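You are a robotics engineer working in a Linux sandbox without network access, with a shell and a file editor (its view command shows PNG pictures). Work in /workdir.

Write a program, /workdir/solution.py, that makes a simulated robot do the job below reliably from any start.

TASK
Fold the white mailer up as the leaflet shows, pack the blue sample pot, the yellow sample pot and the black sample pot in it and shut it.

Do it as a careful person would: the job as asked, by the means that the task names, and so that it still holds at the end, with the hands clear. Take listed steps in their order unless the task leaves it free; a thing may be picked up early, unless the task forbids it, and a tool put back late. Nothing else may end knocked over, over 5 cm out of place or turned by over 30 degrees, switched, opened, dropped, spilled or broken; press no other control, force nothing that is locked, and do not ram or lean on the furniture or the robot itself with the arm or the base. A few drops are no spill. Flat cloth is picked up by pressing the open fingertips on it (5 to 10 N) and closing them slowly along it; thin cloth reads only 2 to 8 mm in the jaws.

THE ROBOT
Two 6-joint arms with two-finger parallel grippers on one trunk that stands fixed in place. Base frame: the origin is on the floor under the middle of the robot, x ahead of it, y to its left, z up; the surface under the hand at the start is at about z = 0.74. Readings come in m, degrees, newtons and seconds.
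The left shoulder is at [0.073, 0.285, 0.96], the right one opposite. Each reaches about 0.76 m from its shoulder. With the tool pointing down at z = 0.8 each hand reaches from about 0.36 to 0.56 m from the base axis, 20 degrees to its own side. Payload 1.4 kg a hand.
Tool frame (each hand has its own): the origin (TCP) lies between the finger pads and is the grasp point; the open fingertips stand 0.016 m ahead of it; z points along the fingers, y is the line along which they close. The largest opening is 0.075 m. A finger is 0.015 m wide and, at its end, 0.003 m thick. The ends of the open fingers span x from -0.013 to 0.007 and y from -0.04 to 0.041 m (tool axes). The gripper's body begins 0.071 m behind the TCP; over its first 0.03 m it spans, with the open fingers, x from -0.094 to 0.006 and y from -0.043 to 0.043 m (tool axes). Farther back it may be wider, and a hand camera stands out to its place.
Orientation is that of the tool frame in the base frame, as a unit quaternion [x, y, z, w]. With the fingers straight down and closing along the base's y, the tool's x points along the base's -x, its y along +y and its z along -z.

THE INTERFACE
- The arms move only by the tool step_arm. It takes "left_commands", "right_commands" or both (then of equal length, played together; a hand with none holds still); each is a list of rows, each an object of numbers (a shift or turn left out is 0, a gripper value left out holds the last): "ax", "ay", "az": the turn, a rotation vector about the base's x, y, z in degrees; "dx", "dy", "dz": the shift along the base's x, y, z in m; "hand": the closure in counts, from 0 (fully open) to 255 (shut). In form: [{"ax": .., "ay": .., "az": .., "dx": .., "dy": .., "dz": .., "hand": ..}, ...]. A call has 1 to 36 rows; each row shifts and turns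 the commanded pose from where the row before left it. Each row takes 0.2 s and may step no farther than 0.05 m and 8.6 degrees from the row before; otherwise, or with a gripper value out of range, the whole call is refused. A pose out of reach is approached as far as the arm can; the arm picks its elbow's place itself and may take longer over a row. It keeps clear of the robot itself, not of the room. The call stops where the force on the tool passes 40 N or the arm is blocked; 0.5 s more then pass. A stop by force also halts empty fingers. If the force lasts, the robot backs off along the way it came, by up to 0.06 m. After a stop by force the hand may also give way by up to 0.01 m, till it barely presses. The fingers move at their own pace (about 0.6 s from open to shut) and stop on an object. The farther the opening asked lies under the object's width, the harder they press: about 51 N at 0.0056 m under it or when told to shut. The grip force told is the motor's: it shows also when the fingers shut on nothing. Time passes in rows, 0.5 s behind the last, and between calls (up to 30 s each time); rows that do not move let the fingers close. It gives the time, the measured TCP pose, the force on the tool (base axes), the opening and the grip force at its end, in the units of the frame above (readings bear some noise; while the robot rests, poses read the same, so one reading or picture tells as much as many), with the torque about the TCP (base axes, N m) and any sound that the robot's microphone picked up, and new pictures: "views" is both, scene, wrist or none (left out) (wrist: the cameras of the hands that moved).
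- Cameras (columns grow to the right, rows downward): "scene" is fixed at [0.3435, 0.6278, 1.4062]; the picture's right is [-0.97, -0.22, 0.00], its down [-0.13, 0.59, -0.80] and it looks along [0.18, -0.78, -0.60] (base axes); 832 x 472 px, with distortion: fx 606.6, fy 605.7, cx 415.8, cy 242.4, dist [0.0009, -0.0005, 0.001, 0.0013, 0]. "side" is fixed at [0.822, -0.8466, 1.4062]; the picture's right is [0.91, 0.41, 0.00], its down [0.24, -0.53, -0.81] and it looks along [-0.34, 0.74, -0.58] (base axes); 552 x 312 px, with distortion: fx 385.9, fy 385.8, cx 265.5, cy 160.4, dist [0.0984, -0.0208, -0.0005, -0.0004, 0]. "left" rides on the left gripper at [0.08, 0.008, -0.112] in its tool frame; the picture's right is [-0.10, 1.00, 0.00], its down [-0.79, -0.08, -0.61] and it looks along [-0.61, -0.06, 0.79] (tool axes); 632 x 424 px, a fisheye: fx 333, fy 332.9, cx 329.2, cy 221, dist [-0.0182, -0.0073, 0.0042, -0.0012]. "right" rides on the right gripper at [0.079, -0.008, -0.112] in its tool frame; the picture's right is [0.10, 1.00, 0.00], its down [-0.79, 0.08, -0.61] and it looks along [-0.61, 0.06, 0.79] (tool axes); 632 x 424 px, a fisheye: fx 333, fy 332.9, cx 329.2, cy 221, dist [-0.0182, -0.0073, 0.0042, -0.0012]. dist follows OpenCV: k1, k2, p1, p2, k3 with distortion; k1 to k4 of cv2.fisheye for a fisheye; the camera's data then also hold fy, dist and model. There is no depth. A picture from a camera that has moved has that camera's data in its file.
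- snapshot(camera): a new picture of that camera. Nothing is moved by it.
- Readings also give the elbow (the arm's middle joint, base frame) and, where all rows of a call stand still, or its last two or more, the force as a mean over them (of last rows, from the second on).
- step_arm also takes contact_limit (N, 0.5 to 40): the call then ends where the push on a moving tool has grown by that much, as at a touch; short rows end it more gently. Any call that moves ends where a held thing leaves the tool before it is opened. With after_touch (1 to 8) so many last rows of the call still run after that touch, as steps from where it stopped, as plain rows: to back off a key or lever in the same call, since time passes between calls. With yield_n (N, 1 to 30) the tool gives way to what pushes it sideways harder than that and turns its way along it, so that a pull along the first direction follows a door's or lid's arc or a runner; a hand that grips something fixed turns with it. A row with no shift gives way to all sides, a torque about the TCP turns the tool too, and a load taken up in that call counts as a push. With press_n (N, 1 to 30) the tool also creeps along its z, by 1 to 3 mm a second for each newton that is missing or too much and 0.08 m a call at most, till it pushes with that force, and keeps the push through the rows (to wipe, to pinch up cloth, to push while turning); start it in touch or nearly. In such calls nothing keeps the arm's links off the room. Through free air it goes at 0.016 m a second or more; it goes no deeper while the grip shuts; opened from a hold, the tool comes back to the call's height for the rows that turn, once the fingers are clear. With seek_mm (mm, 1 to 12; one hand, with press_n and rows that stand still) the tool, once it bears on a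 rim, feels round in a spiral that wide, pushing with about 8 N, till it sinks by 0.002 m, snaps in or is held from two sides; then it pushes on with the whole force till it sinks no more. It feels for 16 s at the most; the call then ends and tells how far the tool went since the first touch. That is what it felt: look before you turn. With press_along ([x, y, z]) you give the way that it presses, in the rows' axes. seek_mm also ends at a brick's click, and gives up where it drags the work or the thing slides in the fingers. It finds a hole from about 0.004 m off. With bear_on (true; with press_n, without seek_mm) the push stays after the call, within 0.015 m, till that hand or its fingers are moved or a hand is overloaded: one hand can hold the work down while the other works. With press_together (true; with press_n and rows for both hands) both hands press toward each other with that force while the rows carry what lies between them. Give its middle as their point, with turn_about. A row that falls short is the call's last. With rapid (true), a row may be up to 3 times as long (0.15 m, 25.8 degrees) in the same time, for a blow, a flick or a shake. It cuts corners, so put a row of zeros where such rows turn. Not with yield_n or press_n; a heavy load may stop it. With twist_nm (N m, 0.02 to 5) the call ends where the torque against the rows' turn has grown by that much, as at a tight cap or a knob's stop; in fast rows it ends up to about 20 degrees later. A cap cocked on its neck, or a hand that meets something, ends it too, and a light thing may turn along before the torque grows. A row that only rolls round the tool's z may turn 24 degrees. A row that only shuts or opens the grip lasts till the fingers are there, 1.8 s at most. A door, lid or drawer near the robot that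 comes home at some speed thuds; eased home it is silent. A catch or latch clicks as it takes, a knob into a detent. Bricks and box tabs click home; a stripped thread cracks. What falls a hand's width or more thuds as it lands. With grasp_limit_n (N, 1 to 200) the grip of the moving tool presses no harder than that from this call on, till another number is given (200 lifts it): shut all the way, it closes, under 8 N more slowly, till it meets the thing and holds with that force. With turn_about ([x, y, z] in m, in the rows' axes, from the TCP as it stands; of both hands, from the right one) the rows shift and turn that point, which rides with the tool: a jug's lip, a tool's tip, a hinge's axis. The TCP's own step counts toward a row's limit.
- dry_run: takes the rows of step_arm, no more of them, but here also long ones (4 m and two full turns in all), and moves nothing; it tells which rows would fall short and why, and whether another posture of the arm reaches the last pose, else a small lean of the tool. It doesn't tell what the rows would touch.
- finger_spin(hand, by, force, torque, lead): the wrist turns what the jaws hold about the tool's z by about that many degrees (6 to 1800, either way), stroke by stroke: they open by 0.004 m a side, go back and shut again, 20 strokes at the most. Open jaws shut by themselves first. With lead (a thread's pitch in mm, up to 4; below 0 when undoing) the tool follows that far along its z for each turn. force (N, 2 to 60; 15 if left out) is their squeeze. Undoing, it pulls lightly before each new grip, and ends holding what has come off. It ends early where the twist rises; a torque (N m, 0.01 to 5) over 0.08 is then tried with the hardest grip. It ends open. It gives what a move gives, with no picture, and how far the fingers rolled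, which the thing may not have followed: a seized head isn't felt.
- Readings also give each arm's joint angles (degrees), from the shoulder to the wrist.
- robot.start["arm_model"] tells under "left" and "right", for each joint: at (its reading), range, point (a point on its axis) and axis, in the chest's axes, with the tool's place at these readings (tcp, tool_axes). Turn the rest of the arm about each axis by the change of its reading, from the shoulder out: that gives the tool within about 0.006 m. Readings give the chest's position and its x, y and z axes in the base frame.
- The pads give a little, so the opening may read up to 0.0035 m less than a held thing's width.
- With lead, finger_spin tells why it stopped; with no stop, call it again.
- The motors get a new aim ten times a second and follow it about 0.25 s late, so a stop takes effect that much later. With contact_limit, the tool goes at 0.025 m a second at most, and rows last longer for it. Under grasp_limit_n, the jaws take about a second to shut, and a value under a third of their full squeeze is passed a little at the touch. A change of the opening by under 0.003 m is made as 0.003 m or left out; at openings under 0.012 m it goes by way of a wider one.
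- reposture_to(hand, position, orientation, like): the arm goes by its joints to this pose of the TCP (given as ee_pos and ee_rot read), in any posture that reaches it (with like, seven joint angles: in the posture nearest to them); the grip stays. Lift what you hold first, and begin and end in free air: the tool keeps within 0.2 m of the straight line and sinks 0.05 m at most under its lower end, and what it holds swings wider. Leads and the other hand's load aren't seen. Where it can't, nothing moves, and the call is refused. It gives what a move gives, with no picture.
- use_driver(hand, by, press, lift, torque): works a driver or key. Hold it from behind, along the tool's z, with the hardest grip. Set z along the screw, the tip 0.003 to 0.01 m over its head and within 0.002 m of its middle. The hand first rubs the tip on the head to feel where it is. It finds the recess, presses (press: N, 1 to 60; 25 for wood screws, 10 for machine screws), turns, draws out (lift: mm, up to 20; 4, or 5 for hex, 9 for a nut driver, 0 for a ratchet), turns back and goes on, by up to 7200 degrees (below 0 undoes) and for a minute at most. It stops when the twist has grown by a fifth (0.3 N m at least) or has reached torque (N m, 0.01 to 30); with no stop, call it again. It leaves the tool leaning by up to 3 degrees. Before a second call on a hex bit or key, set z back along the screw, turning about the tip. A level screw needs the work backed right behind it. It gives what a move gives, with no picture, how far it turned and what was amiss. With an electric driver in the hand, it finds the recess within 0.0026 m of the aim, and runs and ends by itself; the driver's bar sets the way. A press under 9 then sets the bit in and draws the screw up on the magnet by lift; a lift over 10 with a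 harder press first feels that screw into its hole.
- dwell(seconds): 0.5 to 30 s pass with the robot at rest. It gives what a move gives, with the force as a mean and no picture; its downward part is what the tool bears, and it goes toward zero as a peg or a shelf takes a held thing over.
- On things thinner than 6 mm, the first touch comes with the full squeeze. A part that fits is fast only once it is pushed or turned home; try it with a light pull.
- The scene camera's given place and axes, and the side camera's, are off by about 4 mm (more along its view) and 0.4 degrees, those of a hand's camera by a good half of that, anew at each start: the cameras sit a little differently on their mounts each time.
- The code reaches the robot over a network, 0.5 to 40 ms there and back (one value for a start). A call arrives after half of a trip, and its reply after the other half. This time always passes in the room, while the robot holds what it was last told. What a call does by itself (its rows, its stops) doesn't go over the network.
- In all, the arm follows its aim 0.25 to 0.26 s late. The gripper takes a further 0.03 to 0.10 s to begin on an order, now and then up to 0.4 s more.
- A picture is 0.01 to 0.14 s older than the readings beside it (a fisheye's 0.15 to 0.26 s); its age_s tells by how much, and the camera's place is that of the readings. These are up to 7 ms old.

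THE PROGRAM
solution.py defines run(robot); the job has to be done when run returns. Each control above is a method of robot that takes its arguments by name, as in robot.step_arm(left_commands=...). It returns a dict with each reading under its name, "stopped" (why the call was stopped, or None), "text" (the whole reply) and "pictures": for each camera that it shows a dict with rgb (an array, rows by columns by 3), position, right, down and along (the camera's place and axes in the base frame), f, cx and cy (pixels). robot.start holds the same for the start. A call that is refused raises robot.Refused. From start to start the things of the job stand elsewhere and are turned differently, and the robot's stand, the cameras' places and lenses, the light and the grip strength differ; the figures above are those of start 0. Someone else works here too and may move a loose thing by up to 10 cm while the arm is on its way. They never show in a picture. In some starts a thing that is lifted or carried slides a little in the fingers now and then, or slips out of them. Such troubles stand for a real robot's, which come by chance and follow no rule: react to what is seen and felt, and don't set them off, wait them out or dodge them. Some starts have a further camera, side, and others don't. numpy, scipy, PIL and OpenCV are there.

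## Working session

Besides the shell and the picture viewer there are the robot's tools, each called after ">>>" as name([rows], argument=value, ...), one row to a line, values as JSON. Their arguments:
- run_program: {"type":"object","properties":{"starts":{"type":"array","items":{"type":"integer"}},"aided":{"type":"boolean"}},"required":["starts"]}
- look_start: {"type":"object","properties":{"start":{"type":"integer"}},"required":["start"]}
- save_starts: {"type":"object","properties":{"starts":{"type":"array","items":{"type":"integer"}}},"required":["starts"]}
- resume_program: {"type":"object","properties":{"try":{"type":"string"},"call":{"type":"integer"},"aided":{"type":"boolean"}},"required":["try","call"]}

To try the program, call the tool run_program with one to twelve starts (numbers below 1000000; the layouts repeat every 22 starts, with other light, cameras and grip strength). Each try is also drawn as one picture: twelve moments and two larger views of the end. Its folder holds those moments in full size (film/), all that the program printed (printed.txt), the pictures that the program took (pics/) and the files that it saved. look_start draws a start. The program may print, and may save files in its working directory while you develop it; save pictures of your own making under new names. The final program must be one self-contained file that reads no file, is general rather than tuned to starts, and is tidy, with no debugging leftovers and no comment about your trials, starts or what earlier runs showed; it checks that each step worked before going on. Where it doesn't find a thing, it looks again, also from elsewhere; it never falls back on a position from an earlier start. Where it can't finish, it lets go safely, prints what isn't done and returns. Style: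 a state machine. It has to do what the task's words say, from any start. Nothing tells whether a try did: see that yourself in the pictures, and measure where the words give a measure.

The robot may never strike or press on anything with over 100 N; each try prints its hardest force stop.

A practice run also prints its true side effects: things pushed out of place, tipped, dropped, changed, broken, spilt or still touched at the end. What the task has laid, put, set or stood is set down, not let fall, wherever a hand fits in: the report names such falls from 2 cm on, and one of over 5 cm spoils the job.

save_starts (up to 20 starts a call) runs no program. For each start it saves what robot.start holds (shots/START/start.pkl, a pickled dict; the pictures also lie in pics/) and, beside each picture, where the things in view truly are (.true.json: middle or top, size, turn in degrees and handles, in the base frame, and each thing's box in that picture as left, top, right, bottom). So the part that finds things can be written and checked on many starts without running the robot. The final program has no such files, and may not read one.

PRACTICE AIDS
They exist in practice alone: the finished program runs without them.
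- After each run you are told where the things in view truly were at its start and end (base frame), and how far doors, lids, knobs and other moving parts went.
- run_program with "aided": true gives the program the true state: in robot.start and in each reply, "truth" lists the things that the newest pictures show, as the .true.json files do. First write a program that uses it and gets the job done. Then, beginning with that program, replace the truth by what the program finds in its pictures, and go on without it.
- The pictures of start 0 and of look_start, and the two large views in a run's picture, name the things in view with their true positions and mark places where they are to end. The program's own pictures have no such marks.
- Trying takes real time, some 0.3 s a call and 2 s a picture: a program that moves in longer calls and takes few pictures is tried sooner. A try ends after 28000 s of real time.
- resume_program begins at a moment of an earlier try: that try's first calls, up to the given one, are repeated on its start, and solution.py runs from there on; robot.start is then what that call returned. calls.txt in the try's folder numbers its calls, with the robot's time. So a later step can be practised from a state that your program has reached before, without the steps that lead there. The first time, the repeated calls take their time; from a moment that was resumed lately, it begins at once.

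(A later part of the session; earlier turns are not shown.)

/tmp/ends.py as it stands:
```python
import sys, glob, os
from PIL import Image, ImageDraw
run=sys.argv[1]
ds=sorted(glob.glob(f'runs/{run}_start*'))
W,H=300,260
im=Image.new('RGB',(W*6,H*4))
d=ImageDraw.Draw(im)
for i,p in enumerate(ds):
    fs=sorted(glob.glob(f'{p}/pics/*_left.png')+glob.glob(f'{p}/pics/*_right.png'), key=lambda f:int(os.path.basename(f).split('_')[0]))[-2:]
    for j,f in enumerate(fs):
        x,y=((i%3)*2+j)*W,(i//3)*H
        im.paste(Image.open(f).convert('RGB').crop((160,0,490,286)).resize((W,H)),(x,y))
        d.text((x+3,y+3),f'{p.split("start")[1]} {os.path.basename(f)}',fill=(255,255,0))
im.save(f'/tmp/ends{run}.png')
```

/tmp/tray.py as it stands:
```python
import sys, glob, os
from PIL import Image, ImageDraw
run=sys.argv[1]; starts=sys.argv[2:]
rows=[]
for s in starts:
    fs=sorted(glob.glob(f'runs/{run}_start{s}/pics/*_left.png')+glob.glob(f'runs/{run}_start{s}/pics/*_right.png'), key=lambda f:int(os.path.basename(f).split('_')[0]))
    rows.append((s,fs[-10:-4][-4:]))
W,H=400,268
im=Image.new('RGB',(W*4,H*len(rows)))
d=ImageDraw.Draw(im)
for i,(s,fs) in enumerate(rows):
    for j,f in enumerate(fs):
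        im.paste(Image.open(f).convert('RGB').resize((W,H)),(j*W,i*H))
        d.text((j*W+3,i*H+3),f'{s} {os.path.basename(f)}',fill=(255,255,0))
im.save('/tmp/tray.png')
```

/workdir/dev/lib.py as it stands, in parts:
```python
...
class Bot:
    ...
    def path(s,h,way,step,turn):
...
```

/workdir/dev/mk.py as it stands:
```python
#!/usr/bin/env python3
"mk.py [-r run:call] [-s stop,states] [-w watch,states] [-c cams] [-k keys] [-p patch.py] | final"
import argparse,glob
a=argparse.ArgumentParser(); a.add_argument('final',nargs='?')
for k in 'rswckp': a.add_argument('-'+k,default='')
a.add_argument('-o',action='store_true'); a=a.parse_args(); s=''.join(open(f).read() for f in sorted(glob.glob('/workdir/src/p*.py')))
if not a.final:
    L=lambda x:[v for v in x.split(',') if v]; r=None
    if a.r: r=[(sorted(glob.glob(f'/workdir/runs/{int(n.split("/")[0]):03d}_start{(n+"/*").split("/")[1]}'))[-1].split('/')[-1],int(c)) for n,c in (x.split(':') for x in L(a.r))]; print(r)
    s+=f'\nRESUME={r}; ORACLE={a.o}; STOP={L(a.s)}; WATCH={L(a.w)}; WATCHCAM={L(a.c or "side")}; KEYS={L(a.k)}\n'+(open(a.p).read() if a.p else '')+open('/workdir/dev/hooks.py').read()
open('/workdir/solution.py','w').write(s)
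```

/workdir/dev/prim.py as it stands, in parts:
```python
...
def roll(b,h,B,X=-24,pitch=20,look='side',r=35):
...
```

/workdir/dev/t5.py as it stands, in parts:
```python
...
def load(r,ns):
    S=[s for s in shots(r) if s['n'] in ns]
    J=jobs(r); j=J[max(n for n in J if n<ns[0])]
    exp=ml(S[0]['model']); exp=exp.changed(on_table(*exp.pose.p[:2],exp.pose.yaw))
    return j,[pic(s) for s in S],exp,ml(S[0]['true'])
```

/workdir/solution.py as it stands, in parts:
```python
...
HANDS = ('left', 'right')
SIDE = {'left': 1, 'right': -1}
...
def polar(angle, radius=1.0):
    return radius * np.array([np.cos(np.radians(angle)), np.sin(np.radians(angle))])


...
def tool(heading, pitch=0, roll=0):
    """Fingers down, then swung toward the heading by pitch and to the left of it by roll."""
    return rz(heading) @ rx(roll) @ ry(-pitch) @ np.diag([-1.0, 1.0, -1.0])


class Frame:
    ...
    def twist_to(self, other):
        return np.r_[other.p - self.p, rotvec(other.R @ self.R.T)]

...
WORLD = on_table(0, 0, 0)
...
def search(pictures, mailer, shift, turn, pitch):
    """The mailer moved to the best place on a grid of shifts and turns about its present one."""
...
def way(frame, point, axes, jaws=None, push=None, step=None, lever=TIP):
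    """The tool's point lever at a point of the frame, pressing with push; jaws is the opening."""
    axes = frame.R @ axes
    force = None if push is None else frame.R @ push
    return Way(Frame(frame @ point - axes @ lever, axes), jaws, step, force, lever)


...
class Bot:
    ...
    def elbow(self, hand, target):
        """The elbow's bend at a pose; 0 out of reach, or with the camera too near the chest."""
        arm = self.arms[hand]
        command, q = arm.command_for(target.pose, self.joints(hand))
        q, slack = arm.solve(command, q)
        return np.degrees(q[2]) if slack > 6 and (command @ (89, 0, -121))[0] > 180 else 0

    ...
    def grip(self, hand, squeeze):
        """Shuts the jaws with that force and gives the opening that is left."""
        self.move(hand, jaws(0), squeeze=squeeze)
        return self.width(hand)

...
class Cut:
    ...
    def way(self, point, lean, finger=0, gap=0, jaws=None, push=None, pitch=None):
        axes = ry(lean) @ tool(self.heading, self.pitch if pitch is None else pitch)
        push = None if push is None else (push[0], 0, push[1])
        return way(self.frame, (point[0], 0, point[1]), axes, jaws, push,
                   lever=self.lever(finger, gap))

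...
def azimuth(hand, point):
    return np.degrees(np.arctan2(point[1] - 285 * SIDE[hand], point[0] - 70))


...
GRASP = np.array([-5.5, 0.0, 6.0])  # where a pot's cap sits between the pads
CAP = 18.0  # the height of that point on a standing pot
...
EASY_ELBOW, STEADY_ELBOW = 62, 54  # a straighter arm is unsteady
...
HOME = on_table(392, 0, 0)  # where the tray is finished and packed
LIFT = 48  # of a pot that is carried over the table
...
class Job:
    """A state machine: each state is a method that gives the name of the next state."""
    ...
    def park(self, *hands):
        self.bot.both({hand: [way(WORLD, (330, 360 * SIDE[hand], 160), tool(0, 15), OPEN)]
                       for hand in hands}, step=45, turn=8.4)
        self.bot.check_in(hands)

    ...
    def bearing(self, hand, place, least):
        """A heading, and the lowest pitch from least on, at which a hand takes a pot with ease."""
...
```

>>> resume_program(try="runs/123_start176", call=392)

```text
start 176: the program ran to its end; ended at 684 s after 444 calls; force stops 0; side effects: none; picture: runs/125_start176/film.png
truly, at the start (base frame, m): white mailer middle [0.417, -0.103, 0.741], turned 61.0 degrees; blue sample pot middle [0.444, 0.148, 0.752], turned -98.0 degrees; white mailer inside top [0.414, -0.101, 0.743], turned 61.0 degrees; yellow sample pot middle [0.41, -0.456, 0.752], turned -54.0 degrees; black sample pot middle [0.498, -0.32, 0.752], turned -34.0 degrees; white mailer lid middle [0.255, -0.015, 0.741], turned to -0.0 degrees (shut 90.0, open 0.0); white mailer right lid wing middle [0.305, 0.079, 0.741], turned to 0.0 degrees (shut 90.0, open 0.0); white mailer back wall middle [0.336, -0.058, 0.741], turned to -0.0 degrees (shut 90.0, open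 0.0); white mailer tuck flap middle [0.178, 0.027, 0.741], turned to -0.0 degrees (shut 90.0, open 0.0); white mailer right back ear middle [0.393, 0.044, 0.741], turned to 0.0 degrees (shut 90.0, open 0.0); white mailer left lid wing middle [0.204, -0.107, 0.741], turned to 0.0 degrees (shut 90.0, open 0.0); white mailer left back ear middle [0.281, -0.162, 0.741], turned to 0.0 degrees (shut 90.0, open 0.0); white mailer left inner wall middle [0.325, -0.273, 0.741], turned to 0.0 degrees (shut 90.0, open 0.0); white mailer left wall top middle [0.341, -0.243, 0.741], turned to 0.0 degrees (shut 90.0, open 0.0); white mailer left outer wall middle [0.358, -0.213, 0.741], turned to 0.0 degrees (shut 90.0, open 0.0); white mailer right outer wall middle [0.477, 0.007, 0.741], turned to 0.0 degrees (shut 90.0, open 0.0)
truly, at the end (base frame, m): white mailer middle [0.407, 0.017, 0.741], turned -87.0 degrees; blue sample pot middle [0.424, 0.045, 0.755], turned -72.0 degrees; yellow sample pot middle [0.316, -0.446, 0.752], turned -58.0 degrees; black sample pot middle [0.593, -0.386, 0.752], turned -41.0 degrees; white mailer right lid wing middle [0.474, -0.085, 0.865], turned to 1.3 degrees (shut 90.0, open 0.0); white mailer right wall top middle [0.411, -0.073, 0.805], turned to 80.6 degrees (shut 90.0, open 0.0); white mailer right outer wall middle [0.411, -0.076, 0.773], turned to 89.6 degrees (shut 90.0, open 0.0); white mailer left lid wing middle [0.465, 0.125, 0.865], turned to 1.1 degrees (shut 90.0, open 0.0); white mailer right inner wall middle [0.411, -0.069, 0.775], turned to 98.7 degrees (shut 90.0, open 0.0); white mailer left wall top middle [0.403, 0.107, 0.805], turned to 83.1 degrees (shut 90.0, open 0.0); white mailer right back ear middle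 [0.445, -0.071, 0.772], turned to 89.5 degrees (shut 90.0, open 0.0); white mailer left outer wall middle [0.403, 0.111, 0.773], turned to 89.6 degrees (shut 90.0, open 0.0); white mailer left inner wall middle [0.403, 0.103, 0.774], turned to 96.2 degrees (shut 90.0, open 0.0); white mailer left back ear middle [0.437, 0.109, 0.772], turned to 89.5 degrees (shut 90.0, open 0.0); white mailer front wall middle [0.345, 0.014, 0.773], turned to 89.1 degrees (shut 90.0, open 0.0); white mailer lid middle [0.47, 0.02, 0.864], turned to -0.1 degrees (shut 90.0, open 0.0)
truly, parts that move: white mailer lid turns from 90 (shut) to 0 (open) degrees: -0 at the start, -0.1 to -0 on the way, -0.1 at the end; white mailer right lid wing turns from 90 (shut) to 0 (open) degrees: 0 at the start, 0 to 1.3 on the way, 1.3 at the end; white mailer back wall turns from 90 (shut) to 0 (open) degrees: -0 at the start, -0 to -0 on the way, -0 at the end; white mailer tuck flap turns from 90 (shut) to 0 (open) degrees: -0 at the start, -0 to 0.1 on the way, 0.1 at the end; white mailer right back ear turns from 90 (shut) to 0 (open) degrees: 0 at the start, 0 to 89.5 on the way, 89.5 at the end; white mailer left lid wing turns from 90 (shut) to 0 (open) degrees: 0 at the start, 0 to 1.1 on the way, 1.1 at the end; white mailer left back ear turns from 90 (shut) to 0 (open) degrees: 0 at the start, 0 to 89.5 on the way, 89.5 at the end; white mailer left inner wall turns from 90 (shut) to 0 (open) degrees: 0 at the start, 0 to 96.2 on the way, 96.2 at the end
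443 {'x': 200, 'y': -110, 'pitch': 15, 'off': 0, 'q': [53.6, 11.7, 149.5, 3.8, 90.1, 0.2], 'slack': 25.54975511844537, 'cam': [126.0, -210.0, 856.0], 'text': "right hand would fall short: row 1, 2 (row 1: the arm would meet the robot's body; short by 0.015 m and 3.0 degrees; no clear posture reaches the last pose from here)"}
```

```bash
cd /workdir && cp /tmp/final_122.py solution.py && python3 - <<'E'
import json,re,glob
f=glob.glob('runs/125_start176/**/dry.json',recursive=True)[0]
d=json.load(open(f))
from collections import Counter
print(Counter(re.sub(r'[\d.]+','#',o['text'])[:150] for o in d))
for p in (15,33,42):
  print('pitch',p)
  for x in (200,240,280,320,360):
    for y in (-110,-200,-290,-380,-470):
        s=''
        for off in (-90,-60,-30,0,30,60,90):
            o=[o for o in d if (o['x'],o['y'],o['pitch'],o['off'])==(x,y,p,off)]
            if not o: s+='        .     '; continue
            o=o[0]; bad='short' in o['text']
            s+=f" {o['q'][2]:4.0f}/{o['q'][3]:3.0f}/{o['slack']:2.0f}{'X' if bad else ' '}{'c' if o['cam'][0]<180 else ' '}"
        if s.strip(' .'): print(x,y,s)
E
```

```text
Counter({'every row is in reach': 268, "right hand would fall short: row # (row #: the arm would meet the robot's body; short by # m and # degrees; no clear posture reaches the last pose fro": 119, "right hand would fall short: row #, # (row #: the arm would meet the robot's body; short by # m and # degrees; no clear posture reaches the last pose ": 52, "right hand would fall short: row # (row #: the arm would meet the robot's body; short by # m and # degrees; another posture of the arm reaches the las": 4})
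pitch 15
200 -110   143/ 22/26Xc  146/ 13/29Xc  149/  6/26Xc  150/  4/26Xc  149/  6/26X   146/ 13/29X   143/ 22/26X 
200 -200   157/ 19/18Xc  160/ 11/15Xc  163/  4/12Xc  164/  1/11Xc  163/  4/12Xc  161/ 10/14X   158/ 18/17X 
200 -290   164/ 20/11X   167/ 12/ 8Xc  169/  6/ 6Xc  170/  3/ 4Xc  170/  4/ 5Xc  168/  9/ 7Xc  165/ 17/10X 
200 -380   159/ 20/16X   162/ 12/13X   165/  5/10Xc  166/  2/ 9Xc  166/  3/ 9Xc  164/  9/11Xc  161/ 17/14Xc
200 -470   146/ 22/21X   149/ 13/26X   152/  6/23    153/  3/22Xc  152/  5/23Xc  150/ 11/25 c  147/ 20/28Xc
240 -110   136/ 24/26Xc  140/ 15/35Xc  142/  8/33Xc  143/  6/32Xc  142/  8/32    140/ 15/35X   137/ 24/27X 
240 -200   150/ 21/23X   153/ 12/22Xc  155/  5/20Xc  156/  2/19Xc  156/  4/19Xc  153/ 11/22    150/ 19/25X 
240 -290   155/ 20/20    158/ 12/17X   161/  5/14Xc  162/  2/13Xc  162/  3/14Xc  159/  9/16 c  156/ 17/19  
240 -380   151/ 21/20X   155/ 12/20    157/  5/18Xc  158/  2/17Xc  158/  4/17Xc  156/ 10/19Xc  153/ 18/22 c
240 -470   140/ 24/22    143/ 15/32    146/  8/29    147/  5/28Xc  146/  6/29Xc  144/ 13/31 c  141/ 22/30 c
280 -110   129/ 27/25    133/ 18/42Xc  135/ 11/40Xc  136/  8/39    135/ 11/40    133/ 17/42    129/ 27/28  
280 -200   141/ 23/24    145/ 14/30X   147/  7/28Xc  148/  4/27Xc  147/  6/28    145/ 13/30    142/ 22/29  
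280 -290   146/ 22/22    149/ 13/26    152/  6/23Xc  153/  3/22Xc  152/  5/23Xc  150/ 11/25    147/ 20/28  
280 -380   143/ 23/22    146/ 14/29    149/  7/26    150/  4/25Xc  149/  6/26Xc  147/ 12/28 c  144/ 21/31  
280 -470   132/ 27/23    136/ 18/39    138/ 10/37    139/  7/36    139/  9/36 c  136/ 16/39 c  133/ 24/30  
320 -110   121/ 31/25    124/ 21/50    127/ 14/48    128/ 11/47    127/ 14/48    125/ 21/50    121/ 30/28  
320 -200   132/ 26/24    136/ 17/39    138/ 10/37    139/  7/36    138/  9/37    136/ 16/39    133/ 25/29  
320 -290   137/ 25/23    140/ 16/35    143/  9/32    144/  6/31    143/  8/32    141/ 14/34    137/ 23/30  
320 -380   134/ 26/23    137/ 17/38    140/ 10/35    141/  7/34    140/  8/35    138/ 15/37    134/ 24/30  
320 -470   124/ 30/23    127/ 21/48    130/ 13/45    131/ 10/44    130/ 12/44    128/ 19/47    124/ 28/30  
360 -200   122/ 30/24    126/ 21/49    129/ 14/46    130/ 11/45    129/ 13/46    126/ 20/49    123/ 29/29  
360 -290   126/ 29/24    130/ 20/45    133/ 12/42    134/  9/41    133/ 11/42    131/ 18/44    127/ 27/30  
360 -380   124/ 30/23    127/ 21/48    130/ 13/45    131/ 10/44    130/ 12/44    128/ 19/47    124/ 28/30  
360 -470         .             .       121/ 17/54    122/ 14/53    122/ 16/54          .             .     
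pitch 33
200 -110   139/ 30/10Xc  152/  5/23Xc  163/-17/12Xc  168/-27/ 7Xc  164/-18/11X   152/  5/23X   139/ 29/11X 
200 -200   152/ 28/ 3Xc  164/  8/11Xc        .             .             .       166/  4/ 9X   153/ 26/ 7X 
200 -290         .       168/ 14/ 7Xc        .             .             .       173/  6/ 2Xc  161/ 24/ 6X 
200 -380         .       164/ 12/11X         .             .             .       170/  2/ 5Xc  157/ 23/10Xc
200 -470   140/ 32/ 5X   154/  9/21X   166/-15/ 9X   171/-27/ 4Xc  168/-20/ 7Xc  158/  1/17Xc  144/ 25/14Xc
240 -110   132/ 32/12Xc  146/  7/29Xc  158/-16/17Xc  162/-25/13Xc  158/-16/17    147/  6/28    133/ 30/13  
240 -200   144/ 30/ 6Xc  157/  7/18Xc  169/-16/ 6Xc  174/-28/ 1Xc  170/-19/ 4Xc  160/  3/15    146/ 26/11X 
240 -290   149/ 30/ 1    161/ 10/14Xc  174/-13/ 2Xc        .             .       166/  2/ 9Xc  153/ 24/11  
240 -380   145/ 31/ 2    158/  9/17    170/-14/ 5Xc        .       173/-20/ 2Xc  163/  1/12Xc  150/ 24/13Xc
240 -470   134/ 33/ 7    148/  9/27    160/-14/15    165/-26/10Xc  162/-19/13Xc  152/  2/23 c  138/ 27/16 c
280 -110   125/ 34/13X   140/  9/35Xc  151/-14/24Xc  155/-23/20Xc  151/-15/24    140/  7/34    126/ 33/15  
280 -200   136/ 32/ 8    150/  7/25Xc  162/-16/13Xc  166/-26/ 9Xc  163/-18/12    152/  3/23    138/ 28/14  
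280 -290   141/ 31/ 5    154/  8/21    166/-15/ 9Xc  171/-27/ 4Xc  168/-20/ 7Xc  157/  2/18    144/ 26/14  
280 -380   137/ 32/ 6    151/  9/24    163/-15/12    168/-27/ 7Xc  165/-20/10Xc  155/  2/20 c  141/ 26/15  
280 -470   127/ 35/ 9    141/ 10/34    153/-13/22    158/-24/17Xc  155/-17/20 c  145/  4/30 c  130/ 29/17  
320 -110         .       132/ 11/43    144/-11/32Xc  148/-20/27    144/-12/31    133/  9/42          .     
320 -200   128/ 34/11    142/  9/33    153/-14/22Xc  158/-24/17 c  155/-16/20    144/  5/31    130/ 31/16  
320 -290   132/ 33/ 9    146/  9/29    157/-14/18    162/-25/13Xc  159/-18/16    148/  3/26    135/ 28/16  
320 -380   128/ 35/ 9    143/ 10/32    154/-13/21    160/-24/16X   156/-17/19Xc  146/  4/29    132/ 29/17  
320 -470         .       134/ 12/41    146/-11/29    150/-21/25    147/-14/28 c  137/  6/38    122/ 32/19  
360 -110         .       124/ 14/51    135/ -8/40    140/-16/35    136/ -9/39    125/ 12/50          .     
360 -200         .       133/ 12/42    145/-11/30    149/-20/26    146/-13/29    135/  8/40    120/ 34/17  
360 -290   122/ 36/11    136/ 11/38    148/-12/27    153/-22/22    150/-15/25    139/  6/36    125/ 32/18  
360 -380         .       134/ 12/41    146/-11/29    150/-21/24    147/-14/28    137/  6/38    122/ 32/18  
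360 -470         .       126/ 15/48    138/ -8/38    142/-17/33    139/-11/36    128/ 10/47          .     
pitch 42
200 -110   135/ 36/ 1Xc  153/  4/22Xc  170/-32/ 5Xc        .       170/-33/ 5X   154/  3/22X   135/ 36/ 2X 
200 -200         .       163/ 10/12Xc        .             .             .       166/  5/ 9X         .     
200 -290         .       165/ 18/10Xc        .             .             .       172/  7/ 3Xc        .     
200 -380         .       162/ 15/13X         .             .             .       170/  2/ 5Xc        .     
200 -470         .       154/  9/21X   171/-28/ 4X         .       175/-38/ 0Xc  159/ -2/16Xc  141/ 31/ 5Xc
240 -110   128/ 38/ 3Xc  148/  4/27Xc  164/-31/11Xc  170/-46/ 5Xc  165/-32/10    149/  2/26    129/ 36/ 5  
240 -200         .       157/  7/18Xc  175/-30/ 0Xc        .             .       160/  1/15    142/ 32/ 1  
240 -290         .       160/ 12/15Xc        .             .             .       166/  1/ 9Xc        .     
240 -380         .       157/ 11/18    175/-26/ 0Xc        .             .       164/ -1/11Xc  146/ 30/ 3Xc
240 -470         .       148/  8/26    166/-28/ 9    173/-48/ 2Xc  169/-36/ 6Xc  154/ -2/21 c  135/ 32/ 7 c
280 -110   121/ 40/ 5X   142/  5/34Xc  158/-28/17Xc  164/-43/11Xc  158/-30/17    143/  3/32    123/ 38/ 7  
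280 -200         .       151/  6/24Xc  168/-30/ 7Xc  175/-49/ 0Xc  170/-35/ 5    154/  0/21    135/ 34/ 5  
280 -290         .       154/  8/21    171/-28/ 4Xc        .       175/-37/ 0Xc  159/ -1/16    140/ 32/ 4  
280 -380         .       151/  9/24    168/-28/ 7          .       172/-37/ 3Xc  156/ -2/19 c  138/ 32/ 6  
280 -470   123/ 42/ 1    142/  8/33    159/-27/16    166/-44/ 9Xc  162/-33/13 c  147/ -1/28 c  127/ 34/10 c
320 -110         .       134/  7/41Xc  150/-25/25Xc  156/-38/19    151/-27/24    136/  4/39          .     
320 -200   124/ 40/ 3    143/  6/32    160/-28/15Xc  166/-44/ 9Xc  162/-32/14    146/  1/29    126/ 36/ 8  
320 -290   127/ 40/ 0    146/  7/29    163/-28/12    170/-46/ 4Xc  166/-34/ 9    151/ -1/24    131/ 34/ 8  
320 -380   124/ 41/ 1    144/  8/31    161/-27/14    168/-45/ 7Xc  163/-34/12Xc  148/ -1/27    129/ 34/ 9  
320 -470         .       136/  9/39    152/-25/23    159/-40/16    155/-30/20 c  140/  1/35 c        .     
360 -110         .       126/ 10/48    143/-22/32    148/-34/27    144/-24/31    128/  6/47          .     
360 -200         .       135/  8/40    151/-25/24    158/-39/17    153/-28/22    138/  3/37          .     
360 -290         .       138/  8/37    155/-26/20    161/-41/14    157/-31/18    142/  1/33    122/ 37/10  
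360 -380         .       136/  9/39    152/-25/23    159/-40/16    155/-30/20    140/  1/35          .     
360 -470         .       128/ 11/45    144/-22/31    151/-36/24    147/-26/28    132/  3/43          .     
```

```bash
cd /workdir && python3 - <<'E'
import sys; sys.path.insert(0,'dev'); from ed import Ed
with Ed('p4_job') as e:
    e.r('''EASY_ELBOW, STEADY_ELBOW = 62, 54  # a straighter arm is unsteady
''','''EASY_ELBOW, STEADY_ELBOW = 62, 54  # a straighter arm is unsteady
TIGHT_ELBOW = 152  # with the arm folded farther, the hand may meet the robot's body
''')
    e.r('''        self.visits = Counter()
''','''        self.visits, self.misses = Counter(), Counter()
''')
    e.r('''    def bearing(self, hand, place, least):
        """A heading, and the lowest pitch from least on, at which a hand takes a pot with ease."""
        best, most = None, 20
        for pitch in range(least, 52, 3):
            for heading in azimuth(hand, place) + np.array([0, 30, -30, 60, -60]):
                target = way(WORLD, (*place, 50), tool(heading, pitch), lever=GRASP)
                bend = self.bot.elbow(hand, target)
                if bend > EASY_ELBOW:
                    return heading, pitch
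                if bend > most:
                    best, most = (heading, pitch), bend
''','''    def bearing(self, hand, place, least, misses=0):
        """A heading, and the lowest pitch from least on, at which a hand takes a pot with ease.

        After repeated misses, other headings come first.
        """
        best, most = None, -42
        for pitch in range(least, 52, 3):
            for heading in azimuth(hand, place) + np.roll([0, 30, -30, 60, -60], -(misses // 2)):
                target = way(WORLD, (*place, 50), tool(heading, pitch), lever=GRASP)
                bend = self.bot.elbow(hand, target)
                ease = min(bend - EASY_ELBOW, TIGHT_ELBOW - bend)
                if ease > 0:
                    return heading, pitch
                if ease > most:
                    best, most = (heading, pitch), ease
''')
    e.r('''            heading, pitch = self.bearing(hand, place, least)
''','''            heading, pitch = self.bearing(hand, place, least, self.misses[colour])
''')
    e.r('''        if not 20 < self.bot.grip(hand, 25) < 47:
''','''        if not 20 < self.bot.grip(hand, 25) < 47:
            self.misses[colour] += 1
''')
E
python3 dev/mk.py final && cat >> solution.py <<'E'


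def run(robot):
    job = Job(robot)
    bot = job.bot
    job.park(*HANDS)
    for hand in HANDS:
        m = SIDE[hand]
        for least in (15, 42):
            print(hand, least)
            for x in (200, 230, 260, 290, 320, 350, 380, 410):
                line = ''
                for y in (110, 200, 250, 300, 350, 400, 450, 500):
                    place = np.array([x, m * y], float)
                    try:
                        heading, pitch = job.bearing(hand, place, least)
                    except Setback:
                        line += '    none      '
                        continue
                    def grasp(height, back=0, steeper=0):
                        return way(WORLD, (*(place - polar(heading, back)), height), tool(heading, pitch - steeper), lever=GRASP).pose
                    height, steeper = 85 + 2 * max(pitch - 25, 0), max(pitch - 39, 0)
                    poses = [grasp(height, 20 + 3 * steeper, steeper), grasp(55), grasp(CAP), grasp(CAP + LIFT)]
                    if least == 42:
                        poses += [way(HOME, (14, 240 * m, CAP + LIFT), tool(4 * m, 42), lever=GRASP).pose]
                    else:
                        h2, p2 = job.bearing(hand, np.array([585, 395 * m]), 15)
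                        poses += [way(WORLD, (585, 395 * m, CAP + LIFT), tool(h2, max(p2, pitch)), lever=GRASP).pose]
                    rows, at = [], bot.commands[hand]
                    for pose in poses:
                        tw = at.twist_to(pose)
                        v = np.r_[tw[:3] / 1000, np.degrees(tw[3:])]
                        rows.append(dict(zip(('dx', 'dy', 'dz', 'ax', 'ay', 'az'), v.tolist())))
                        at = pose
                    text = robot.dry_run(**{hand + '_commands': rows})['text']
                    r = re.search(r'short: row ([\d, ]+)', text)
                    line += f' {m * (heading - azimuth(hand, place)):4.0f}/{pitch}:' + (r[1].replace(', ', '').strip() if r else '-').ljust(5)
                print(x, line)
E
```

```text
(no output)
```

>>> resume_program(try="runs/123_start176", call=392)

```text
start 176: the program ran to its end; ended at 694 s after 245 calls; force stops 0; side effects: none; picture: runs/126_start176/film.png
truly, at the start (base frame, m): white mailer middle [0.417, -0.103, 0.741], turned 61.0 degrees; blue sample pot middle [0.444, 0.148, 0.752], turned -98.0 degrees; white mailer inside top [0.414, -0.101, 0.743], turned 61.0 degrees; yellow sample pot middle [0.41, -0.456, 0.752], turned -54.0 degrees; black sample pot middle [0.498, -0.32, 0.752], turned -34.0 degrees; white mailer lid middle [0.255, -0.015, 0.741], turned to -0.0 degrees (shut 90.0, open 0.0); white mailer right lid wing middle [0.305, 0.079, 0.741], turned to 0.0 degrees (shut 90.0, open 0.0); white mailer back wall middle [0.336, -0.058, 0.741], turned to -0.0 degrees (shut 90.0, open 0.0); white mailer tuck flap middle [0.178, 0.027, 0.741], turned to -0.0 degrees (shut 90.0, open 0.0); white mailer right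 back ear middle [0.393, 0.044, 0.741], turned to 0.0 degrees (shut 90.0, open 0.0); white mailer left lid wing middle [0.204, -0.107, 0.741], turned to 0.0 degrees (shut 90.0, open 0.0); white mailer left back ear middle [0.281, -0.162, 0.741], turned to 0.0 degrees (shut 90.0, open 0.0); white mailer left inner wall middle [0.325, -0.273, 0.741], turned to 0.0 degrees (shut 90.0, open 0.0); white mailer left wall top middle [0.341, -0.243, 0.741], turned to 0.0 degrees (shut 90.0, open 0.0); white mailer left outer wall middle [0.358, -0.213, 0.741], turned to 0.0 degrees (shut 90.0, open 0.0); white mailer right outer wall middle [0.477, 0.007, 0.741], turned to 0.0 degrees (shut 90.0, open 0.0)
truly, at the end (base frame, m): white mailer middle [0.407, 0.017, 0.741], turned -87.0 degrees; blue sample pot middle [0.424, 0.045, 0.755], turned -72.0 degrees; yellow sample pot middle [0.316, -0.446, 0.752], turned -58.0 degrees; black sample pot middle [0.593, -0.386, 0.752], turned -41.0 degrees; white mailer left lid wing middle [0.465, 0.125, 0.865], turned to 1.1 degrees (shut 90.0, open 0.0); white mailer left wall top middle [0.403, 0.107, 0.805], turned to 83.1 degrees (shut 90.0, open 0.0); white mailer left outer wall middle [0.403, 0.111, 0.773], turned to 89.6 degrees (shut 90.0, open 0.0); white mailer left inner wall middle [0.403, 0.103, 0.774], turned to 96.2 degrees (shut 90.0, open 0.0); white mailer right lid wing middle [0.474, -0.085, 0.865], turned to 1.3 degrees (shut 90.0, open 0.0); white mailer right wall top middle [0.411, -0.073, 0.805], turned to 80.6 degrees (shut 90.0, open 0.0); white mailer right outer wall middle [0.411, -0.076, 0.773], turned to 89.6 degrees (shut 90.0, open 0.0); white mailer right inner wall middle [0.411, -0.069,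 0.775], turned to 98.7 degrees (shut 90.0, open 0.0); white mailer right back ear middle [0.445, -0.071, 0.772], turned to 89.5 degrees (shut 90.0, open 0.0); white mailer tuck flap middle [0.471, 0.02, 0.952], turned to 0.1 degrees (shut 90.0, open 0.0); white mailer front wall middle [0.345, 0.014, 0.773], turned to 89.1 degrees (shut 90.0, open 0.0); white mailer lid middle [0.47, 0.02, 0.864], turned to -0.1 degrees (shut 90.0, open 0.0)
truly, parts that move: white mailer lid turns from 90 (shut) to 0 (open) degrees: -0 at the start, -0.1 to -0 on the way, -0.1 at the end; white mailer right lid wing turns from 90 (shut) to 0 (open) degrees: 0 at the start, 0 to 1.3 on the way, 1.3 at the end; white mailer back wall turns from 90 (shut) to 0 (open) degrees: -0 at the start, -0 to -0 on the way, -0 at the end; white mailer tuck flap turns from 90 (shut) to 0 (open) degrees: -0 at the start, -0 to 0.1 on the way, 0.1 at the end; white mailer right back ear turns from 90 (shut) to 0 (open) degrees: 0 at the start, 0 to 89.5 on the way, 89.5 at the end; white mailer left lid wing turns from 90 (shut) to 0 (open) degrees: 0 at the start, 0 to 1.1 on the way, 1.1 at the end; white mailer left back ear turns from 90 (shut) to 0 (open) degrees: 0 at the start, 0 to 0 on the way, 0 at the end; white mailer left inner wall turns from 90 (shut) to 0 (open) degrees: 0 at the start, 0 to 96.2 on the way, 96.2 at the end
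0/42:-       60/42:-    
290   -60/42:-      -60/42:-       60/42:2345    60/42:-       60/42:-       60/42:-       60/42:-       60/42:-    
320   -30/42:-       60/42:-       60/42:-       60/42:-       60/42:-       60/42:-       60/42:-       30/42:-    
350     0/42:-       60/42:-       60/42:-       60/42:-       60/42:-       30/42:-       30/42:-        0/42:-    
380     0/42:-       30/42:-       30/42:-       30/42:-       30/42:-       30/42:-        0/42:-        0/42:-    
410     0/42:-        0/42:-        0/42:-        0/42:-        0/42:-        0/42:-        0/42:-        0/42:-    
right 15
200   -30/15:1234   -60/15:1234     none          none         60/45:12345   60/51:234     60/15:1234    30/15:-    
230   -30/15:234    -60/15:-      -60/15:234      none         60/51:234     60/15:3       30/15:23      30/15:-    
260   -30/15:-      -30/15:-      -60/15:-       60/15:-       60/15:-       30/15:-       30/15:-       30/15:-    
290    -0/15:-      -30/15:-      -30/15:-       30/15:-       30/15:-       30/15:-       -0/15:-       -0/15:-    
320    -0/15:-       -0/15:-       -0/15:-       -0/15:-       -0/15:-       -0/15:-       -0/15:-       -0/15:-    
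350    -0/15:-       -0/15:-       -0/15:-       -0/15:-       -0/15:-       -0/15:-       -0/15:-       -0/15:-    
380    -0/15:-       -0/15:-       -0/15:-       -0/15:-       -0/15:-       -0/15:-       -0/15:-       -0/15:-    
410    -0/15:-       -0/15:-       -0/15:-       -0/15:-       -0/15:-       -0/15:-       -0/15:-       -0/15:-    
right 42
200   -60/42:2345   -60/51:2345     none          none         60/45:12345   60/51:2345    60/51:234     60/42:234  
230   -60/42:3      -60/51:234    -60/51:2345     none         60/51:2345    60/51:-       60/42:-       60/42:-    
260   -60/42:-      -60/42:-      -60/51:-       60/51:2345    60/51:-       60/42:-       60/42:-       60/42:-    
290   -60/42:-      -60/42:-       60/42:2345    60/42:-       60/42:-       60/42:-       60/42:-       60/42:-    
320   -30/42:-      -60/42:-      -60/42:-      -60/42:-      -60/42:-      -60/42:-      -60/42:-       30/42:-    
350    -0/42:-      -60/42:-      -60/42:-      -60/42:-      -60/42:-       30/42:-      -30/42:-       -0/42:-    
380    -0/42:-      -30/42:-      -30/42:-      -30/42:-      -30/42:-      -30/42:-       -0/42:-       -0/42:-    
410    -0/42:-       -0/42:-       -0/42:-       -0/42:-       -0/42:-       -0/42:-       -0/42:-       -0/42:-
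```

```bash
cd /workdir && python3 dev/mk.py final && awk 'length>100' solution.py | head && python3 -m py_compile solution.py && cp solution.py /tmp/final_127.py && diff /tmp/final_122.py solution.py; python3 /tmp/ends.py 123; python3 /tmp/tray.py 123 173 174 178 180 181
```

```text
944a945
> TIGHT_ELBOW = 152  # with the arm folded farther, the hand may meet the robot's body
977c978
<         self.visits = Counter()
---
>         self.visits, self.misses = Counter(), Counter()
1154,1156c1155,1160
<     def bearing(self, hand, place, least):
<         """A heading, and the lowest pitch from least on, at which a hand takes a pot with ease."""
<         best, most = None, 20
---
>     def bearing(self, hand, place, least, misses=0):
>         """A heading, and the lowest pitch from least on, at which a hand takes a pot with ease.
> 
>         After repeated misses, other headings come first.
>         """
>         best, most = None, -42
1158c1162
<             for heading in azimuth(hand, place) + np.array([0, 30, -30, 60, -60]):
---
>             for heading in azimuth(hand, place) + np.roll([0, 30, -30, 60, -60], -(misses // 2)):
1161c1165,1166
<                 if bend > EASY_ELBOW:
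---
>                 ease = min(bend - EASY_ELBOW, TIGHT_ELBOW - bend)
>                 if ease > 0:
1163,1164c1168,1169
<                 if bend > most:
<                     best, most = (heading, pitch), bend
---
>                 if ease > most:
>                     best, most = (heading, pitch), ease
1178c1183
<             heading, pitch = self.bearing(hand, place, least)
---
>             heading, pitch = self.bearing(hand, place, least, self.misses[colour])
1191a1197
>             self.misses[colour] += 1
```

>>> run_program(starts=[176,184,185,186,187,188,189,190,191,192,193,194])

```text
start 176: the program ran to its end; ended at 821 s after 447 calls; force stops 0; side effects: none; picture: runs/127_start176/film.png
truly, at the start (base frame, m): white mailer middle [0.417, -0.103, 0.741], turned 61.0 degrees; blue sample pot middle [0.444, 0.148, 0.752], turned -98.0 degrees; white mailer inside top [0.414, -0.101, 0.743], turned 61.0 degrees; yellow sample pot middle [0.41, -0.456, 0.752], turned -54.0 degrees; black sample pot middle [0.498, -0.32, 0.752], turned -34.0 degrees; white mailer lid middle [0.255, -0.015, 0.741], turned to -0.0 degrees (shut 90.0, open 0.0); white mailer right lid wing middle [0.305, 0.079, 0.741], turned to 0.0 degrees (shut 90.0, open 0.0); white mailer back wall middle [0.336, -0.058, 0.741], turned to -0.0 degrees (shut 90.0, open 0.0); white mailer tuck flap middle [0.178, 0.027, 0.741], turned to -0.0 degrees (shut 90.0, open 0.0); white mailer right back ear middle [0.393, 0.044, 0.741], turned to 0.0 degrees (shut 90.0, open 0.0); white mailer left lid wing middle [0.204, -0.107, 0.741], turned to 0.0 degrees (shut 90.0, open 0.0); white mailer left back ear middle [0.281, -0.162, 0.741], turned to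 0.0 degrees (shut 90.0, open 0.0); white mailer left inner wall middle [0.325, -0.273, 0.741], turned to 0.0 degrees (shut 90.0, open 0.0); white mailer left wall top middle [0.341, -0.243, 0.741], turned to 0.0 degrees (shut 90.0, open 0.0); white mailer left outer wall middle [0.358, -0.213, 0.741], turned to 0.0 degrees (shut 90.0, open 0.0); white mailer right outer wall middle [0.477, 0.007, 0.741], turned to 0.0 degrees (shut 90.0, open 0.0)
truly, at the end (base frame, m): white mailer middle [0.458, 0.062, 0.741], turned -84.0 degrees; blue sample pot middle [0.47, 0.09, 0.755], turned -66.0 degrees; white mailer inside top [0.462, 0.062, 0.743], turned -84.0 degrees; yellow sample pot middle [0.48, 0.034, 0.755], turned -23.0 degrees; black sample pot middle [0.432, 0.056, 0.755], turned -19.0 degrees; white mailer left wall top middle [0.448, 0.152, 0.805], turned to 81.2 degrees (shut 90.0, open 0.0); white mailer left front ear middle [0.414, 0.148, 0.772], turned to 89.5 degrees (shut 90.0, open 0.0); white mailer left outer wall middle [0.448, 0.155, 0.773], turned to 89.6 degrees (shut 90.0, open 0.0); white mailer left inner wall middle [0.449, 0.148, 0.775], turned to 98.0 degrees (shut 90.0, open 0.0); white mailer left lid wing middle [0.45, 0.138, 0.779], turned to 103.2 degrees (shut 90.0, open 0.0); white mailer left back ear middle [0.482, 0.155, 0.771], turned to 89.6 degrees (shut 90.0, open 0.0); white mailer lid middle [0.458, 0.062, 0.802], turned to 91.0 degrees (shut 90.0, open 0.0); white mailer front wall middle [0.396, 0.055, 0.773], turned to 89.2 degrees (shut 90.0, open 0.0); white mailer tuck flap middle [0.399, 0.056, 0.772], turned to 88.6 degrees (shut 90.0, open 0.0); white mailer right front ear middle [0.433, -0.031, 0.772],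 turned to 89.5 degrees (shut 90.0, open 0.0); white mailer right wall top middle [0.468, -0.028, 0.805], turned to 80.5 degrees (shut 90.0, open 0.0)
truly, parts that move: white mailer lid turns from 90 (shut) to 0 (open) degrees: -0 at the start, -1.6 to 91 on the way, 91 at the end; white mailer right lid wing turns from 90 (shut) to 0 (open) degrees: 0 at the start, -3 to 172 on the way, 103.3 at the end; white mailer back wall turns from 90 (shut) to 0 (open) degrees: -0 at the start, -0.3 to 91.2 on the way, 91.2 at the end; white mailer tuck flap turns from 90 (shut) to 0 (open) degrees: -0 at the start, -0 to 115.2 on the way, 88.6 at the end; white mailer right back ear turns from 90 (shut) to 0 (open) degrees: 0 at the start, 0 to 153.4 on the way, 89.6 at the end; white mailer left lid wing turns from 90 (shut) to 0 (open) degrees: 0 at the start, 0 to 172 on the way, 103.2 at the end; white mailer left back ear turns from 90 (shut) to 0 (open) degrees: 0 at the start, 0 to 153.3 on the way, 89.6 at the end; white mailer left inner wall turns from 90 (shut) to 0 (open) degrees: 0 at the start, 0 to 111 on the way, 98 at the end
The mailer is folded, packed and shut.

start 184: the program ran to its end; ended at 883 s after 482 calls; force stops 0; side effects: none; picture: runs/127_start184/film.png
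truly, at the start (base frame, m): white mailer middle [0.543, 0.158, 0.741], turned 87.0 degrees; blue sample pot middle [0.393, 0.35, 0.752], turned 178.0 degrees; white mailer inside top [0.539, 0.158, 0.743], turned 87.0 degrees; yellow sample pot middle [0.659, -0.275, 0.752], turned 171.0 degrees; black sample pot middle [0.451, -0.215, 0.752], turned -127.0 degrees; white mailer right lid wing middle [0.362, 0.272, 0.741], turned to 0.0 degrees (shut 90.0, open 0.0); white mailer lid middle [0.358, 0.167, 0.741], turned to -0.0 degrees (shut 90.0, open 0.0); white mailer right back ear middle [0.456, 0.28, 0.741], turned to 0.0 degrees (shut 90.0, open 0.0); white mailer back wall middle [0.45, 0.162, 0.741], turned to -0.0 degrees (shut 90.0, open 0.0); white mailer tuck flap middle [0.271, 0.171, 0.741], turned to -0.0 degrees (shut 90.0, open 0.0); white mailer right outer wall middle [0.548, 0.283, 0.741], turned to 0.0 degrees (shut 90.0, open 0.0); white mailer left lid wing middle [0.353, 0.061, 0.741], turned to 0.0 degrees (shut 90.0, open 0.0); white mailer right wall top middle [0.55, 0.318, 0.741], turned to 0.0 degrees (shut 90.0, open 0.0); white mailer right inner wall middle [0.551, 0.352, 0.741], turned to 0.0 degrees (shut 90.0, open 0.0); white mailer left back ear middle [0.446, 0.045, 0.741], turned to 0.0 degrees (shut 90.0, open 0.0); white mailer right front ear middle [0.64, 0.271, 0.741], turned to -0.0 degrees (shut 90.0, open 0.0)
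truly, at the end (base frame, m): white mailer middle [0.444, 0.064, 0.741], turned -81.0 degrees; blue sample pot middle [0.462, 0.092, 0.755], turned -177.0 degrees; white mailer inside top [0.448, 0.064, 0.743], turned -81.0 degrees; yellow sample pot middle [0.465, 0.038, 0.755], turned 177.0 degrees; white mailer left wall top middle [0.43, 0.153, 0.805], turned to 82.9 degrees (shut 90.0, open 0.0); white mailer left front ear middle [0.396, 0.148, 0.772], turned to 89.5 degrees (shut 90.0, open 0.0); white mailer left outer wall middle [0.43, 0.156, 0.773], turned to 89.6 degrees (shut 90.0, open 0.0); white mailer left inner wall middle [0.431, 0.149, 0.774], turned to 96.4 degrees (shut 90.0, open 0.0); white mailer left lid wing middle [0.432, 0.14, 0.779], turned to 103.2 degrees (shut 90.0, open 0.0); white mailer left back ear middle [0.463, 0.158, 0.771], turned to 89.6 degrees (shut 90.0, open 0.0); white mailer lid middle [0.444, 0.064, 0.802], turned to 91.0 degrees (shut 90.0, open 0.0); white mailer front wall middle [0.383, 0.054, 0.773], turned to 89.2 degrees (shut 90.0, open 0.0); white mailer tuck flap middle [0.386, 0.055, 0.772], turned to 88.6 degrees (shut 90.0, open 0.0); white mailer right front ear middle [0.424, -0.031, 0.772], turned to 89.5 degrees (shut 90.0, open 0.0); white mailer right wall top middle [0.458, -0.025, 0.805], turned to 83.1 degrees (shut 90.0, open 0.0); white mailer right outer wall middle [0.458, -0.029, 0.773], turned to 89.6 degrees (shut 90.0, open 0.0)
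truly, parts that move: white mailer right lid wing turns from 90 (shut) to 0 (open) degrees: 0 at the start, -1.2 to 172 on the way, 103.3 at the end; white mailer lid turns from 90 (shut) to 0 (open) degrees: -0 at the start, -1.5 to 91 on the way, 91 at the end; white mailer right back ear turns from 90 (shut) to 0 (open) degrees: 0 at the start, 0 to 153.8 on the way, 89.6 at the end; white mailer back wall turns from 90 (shut) to 0 (open) degrees: -0 at the start, -0.4 to 91.2 on the way, 91.2 at the end; white mailer tuck flap turns from 90 (shut) to 0 (open) degrees: -0 at the start, -0 to 115.2 on the way, 88.6 at the end; white mailer right outer wall turns from 90 (shut) to 0 (open) degrees: 0 at the start, 0 to 90.4 on the way, 89.6 at the end; white mailer left lid wing turns from 90 (shut) to 0 (open) degrees: 0 at the start, 0 to 172 on the way, 103.2 at the end; white mailer right wall top turns from 90 (shut) to 0 (open) degrees: 0 at the start, 0 to 98.4 on the way, 83.1 at the end
The mailer is folded, packed and shut.

start 185: the program ran to its end; ended at 811 s after 437 calls; force stops 0; side effects: none; picture: runs/127_start185/film.png
truly, at the start (base frame, m): white mailer middle [0.367, -0.077, 0.741], turned -57.0 degrees; blue sample pot middle [0.37, 0.309, 0.752], turned -81.0 degrees; white mailer inside top [0.37, -0.074, 0.743], turned -57.0 degrees; yellow sample pot middle [0.583, -0.261, 0.752], turned -25.0 degrees; black sample pot middle [0.548, -0.378, 0.752], turned 2.0 degrees; white mailer left wall top middle [0.279, 0.057, 0.741], turned to 0.0 degrees (shut 90.0, open 0.0); white mailer left outer wall middle [0.298, 0.028, 0.741], turned to 0.0 degrees (shut 90.0, open 0.0); white mailer left inner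 wall middle [0.26, 0.086, 0.741], turned to 0.0 degrees (shut 90.0, open 0.0); white mailer left front ear middle [0.226, -0.029, 0.741], turned to -0.0 degrees (shut 90.0, open 0.0); white mailer left back ear middle [0.379, 0.072, 0.741], turned to 0.0 degrees (shut 90.0, open 0.0); white mailer front wall middle [0.29, -0.128, 0.741], turned to 0.0 degrees (shut 90.0, open 0.0); white mailer back wall middle [0.445, -0.025, 0.741], turned to -0.0 degrees (shut 90.0, open 0.0); white mailer right front ear middle [0.355, -0.225, 0.741], turned to -0.0 degrees (shut 90.0, open 0.0); white mailer left lid wing middle [0.464, 0.113, 0.741], turned to 0.0 degrees (shut 90.0, open 0.0); white mailer right outer wall middle [0.436, -0.181, 0.741], turned to 0.0 degrees (shut 90.0, open 0.0); white mailer right wall top middle [0.455, -0.21, 0.741], turned to 0.0 degrees (shut 90.0, open 0.0)
truly, at the end (base frame, m): white mailer middle [0.446, 0.041, 0.741], turned -82.0 degrees; blue sample pot middle [0.459, 0.072, 0.755], turned -72.0 degrees; white mailer inside top [0.45, 0.041, 0.743], turned -82.0 degrees; yellow sample pot middle [0.467, 0.015, 0.755], turned -22.0 degrees; black sample pot middle [0.419, 0.032, 0.755], turned 21.0 degrees; white mailer left wall top middle [0.433, 0.13, 0.805], turned to 80.5 degrees (shut 90.0, open 0.0); white mailer left front ear middle [0.399, 0.125, 0.772], turned to 89.5 degrees (shut 90.0, open 0.0); white mailer left outer wall middle [0.432, 0.133, 0.773], turned to 89.6 degrees (shut 90.0, open 0.0); white mailer left inner wall middle [0.433, 0.126, 0.775], turned to 98.7 degrees (shut 90.0, open 0.0); white mailer left lid wing middle [0.435, 0.116, 0.779], turned to 103.2 degrees (shut 90.0, open 0.0); white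 mailer left back ear middle [0.466, 0.135, 0.771], turned to 89.6 degrees (shut 90.0, open 0.0); white mailer lid middle [0.446, 0.041, 0.802], turned to 91.0 degrees (shut 90.0, open 0.0); white mailer front wall middle [0.385, 0.032, 0.773], turned to 89.2 degrees (shut 90.0, open 0.0); white mailer tuck flap middle [0.388, 0.032, 0.772], turned to 88.6 degrees (shut 90.0, open 0.0); white mailer right front ear middle [0.425, -0.054, 0.772], turned to 89.5 degrees (shut 90.0, open 0.0); white mailer right wall top middle [0.459, -0.049, 0.805], turned to 82.9 degrees (shut 90.0, open 0.0)
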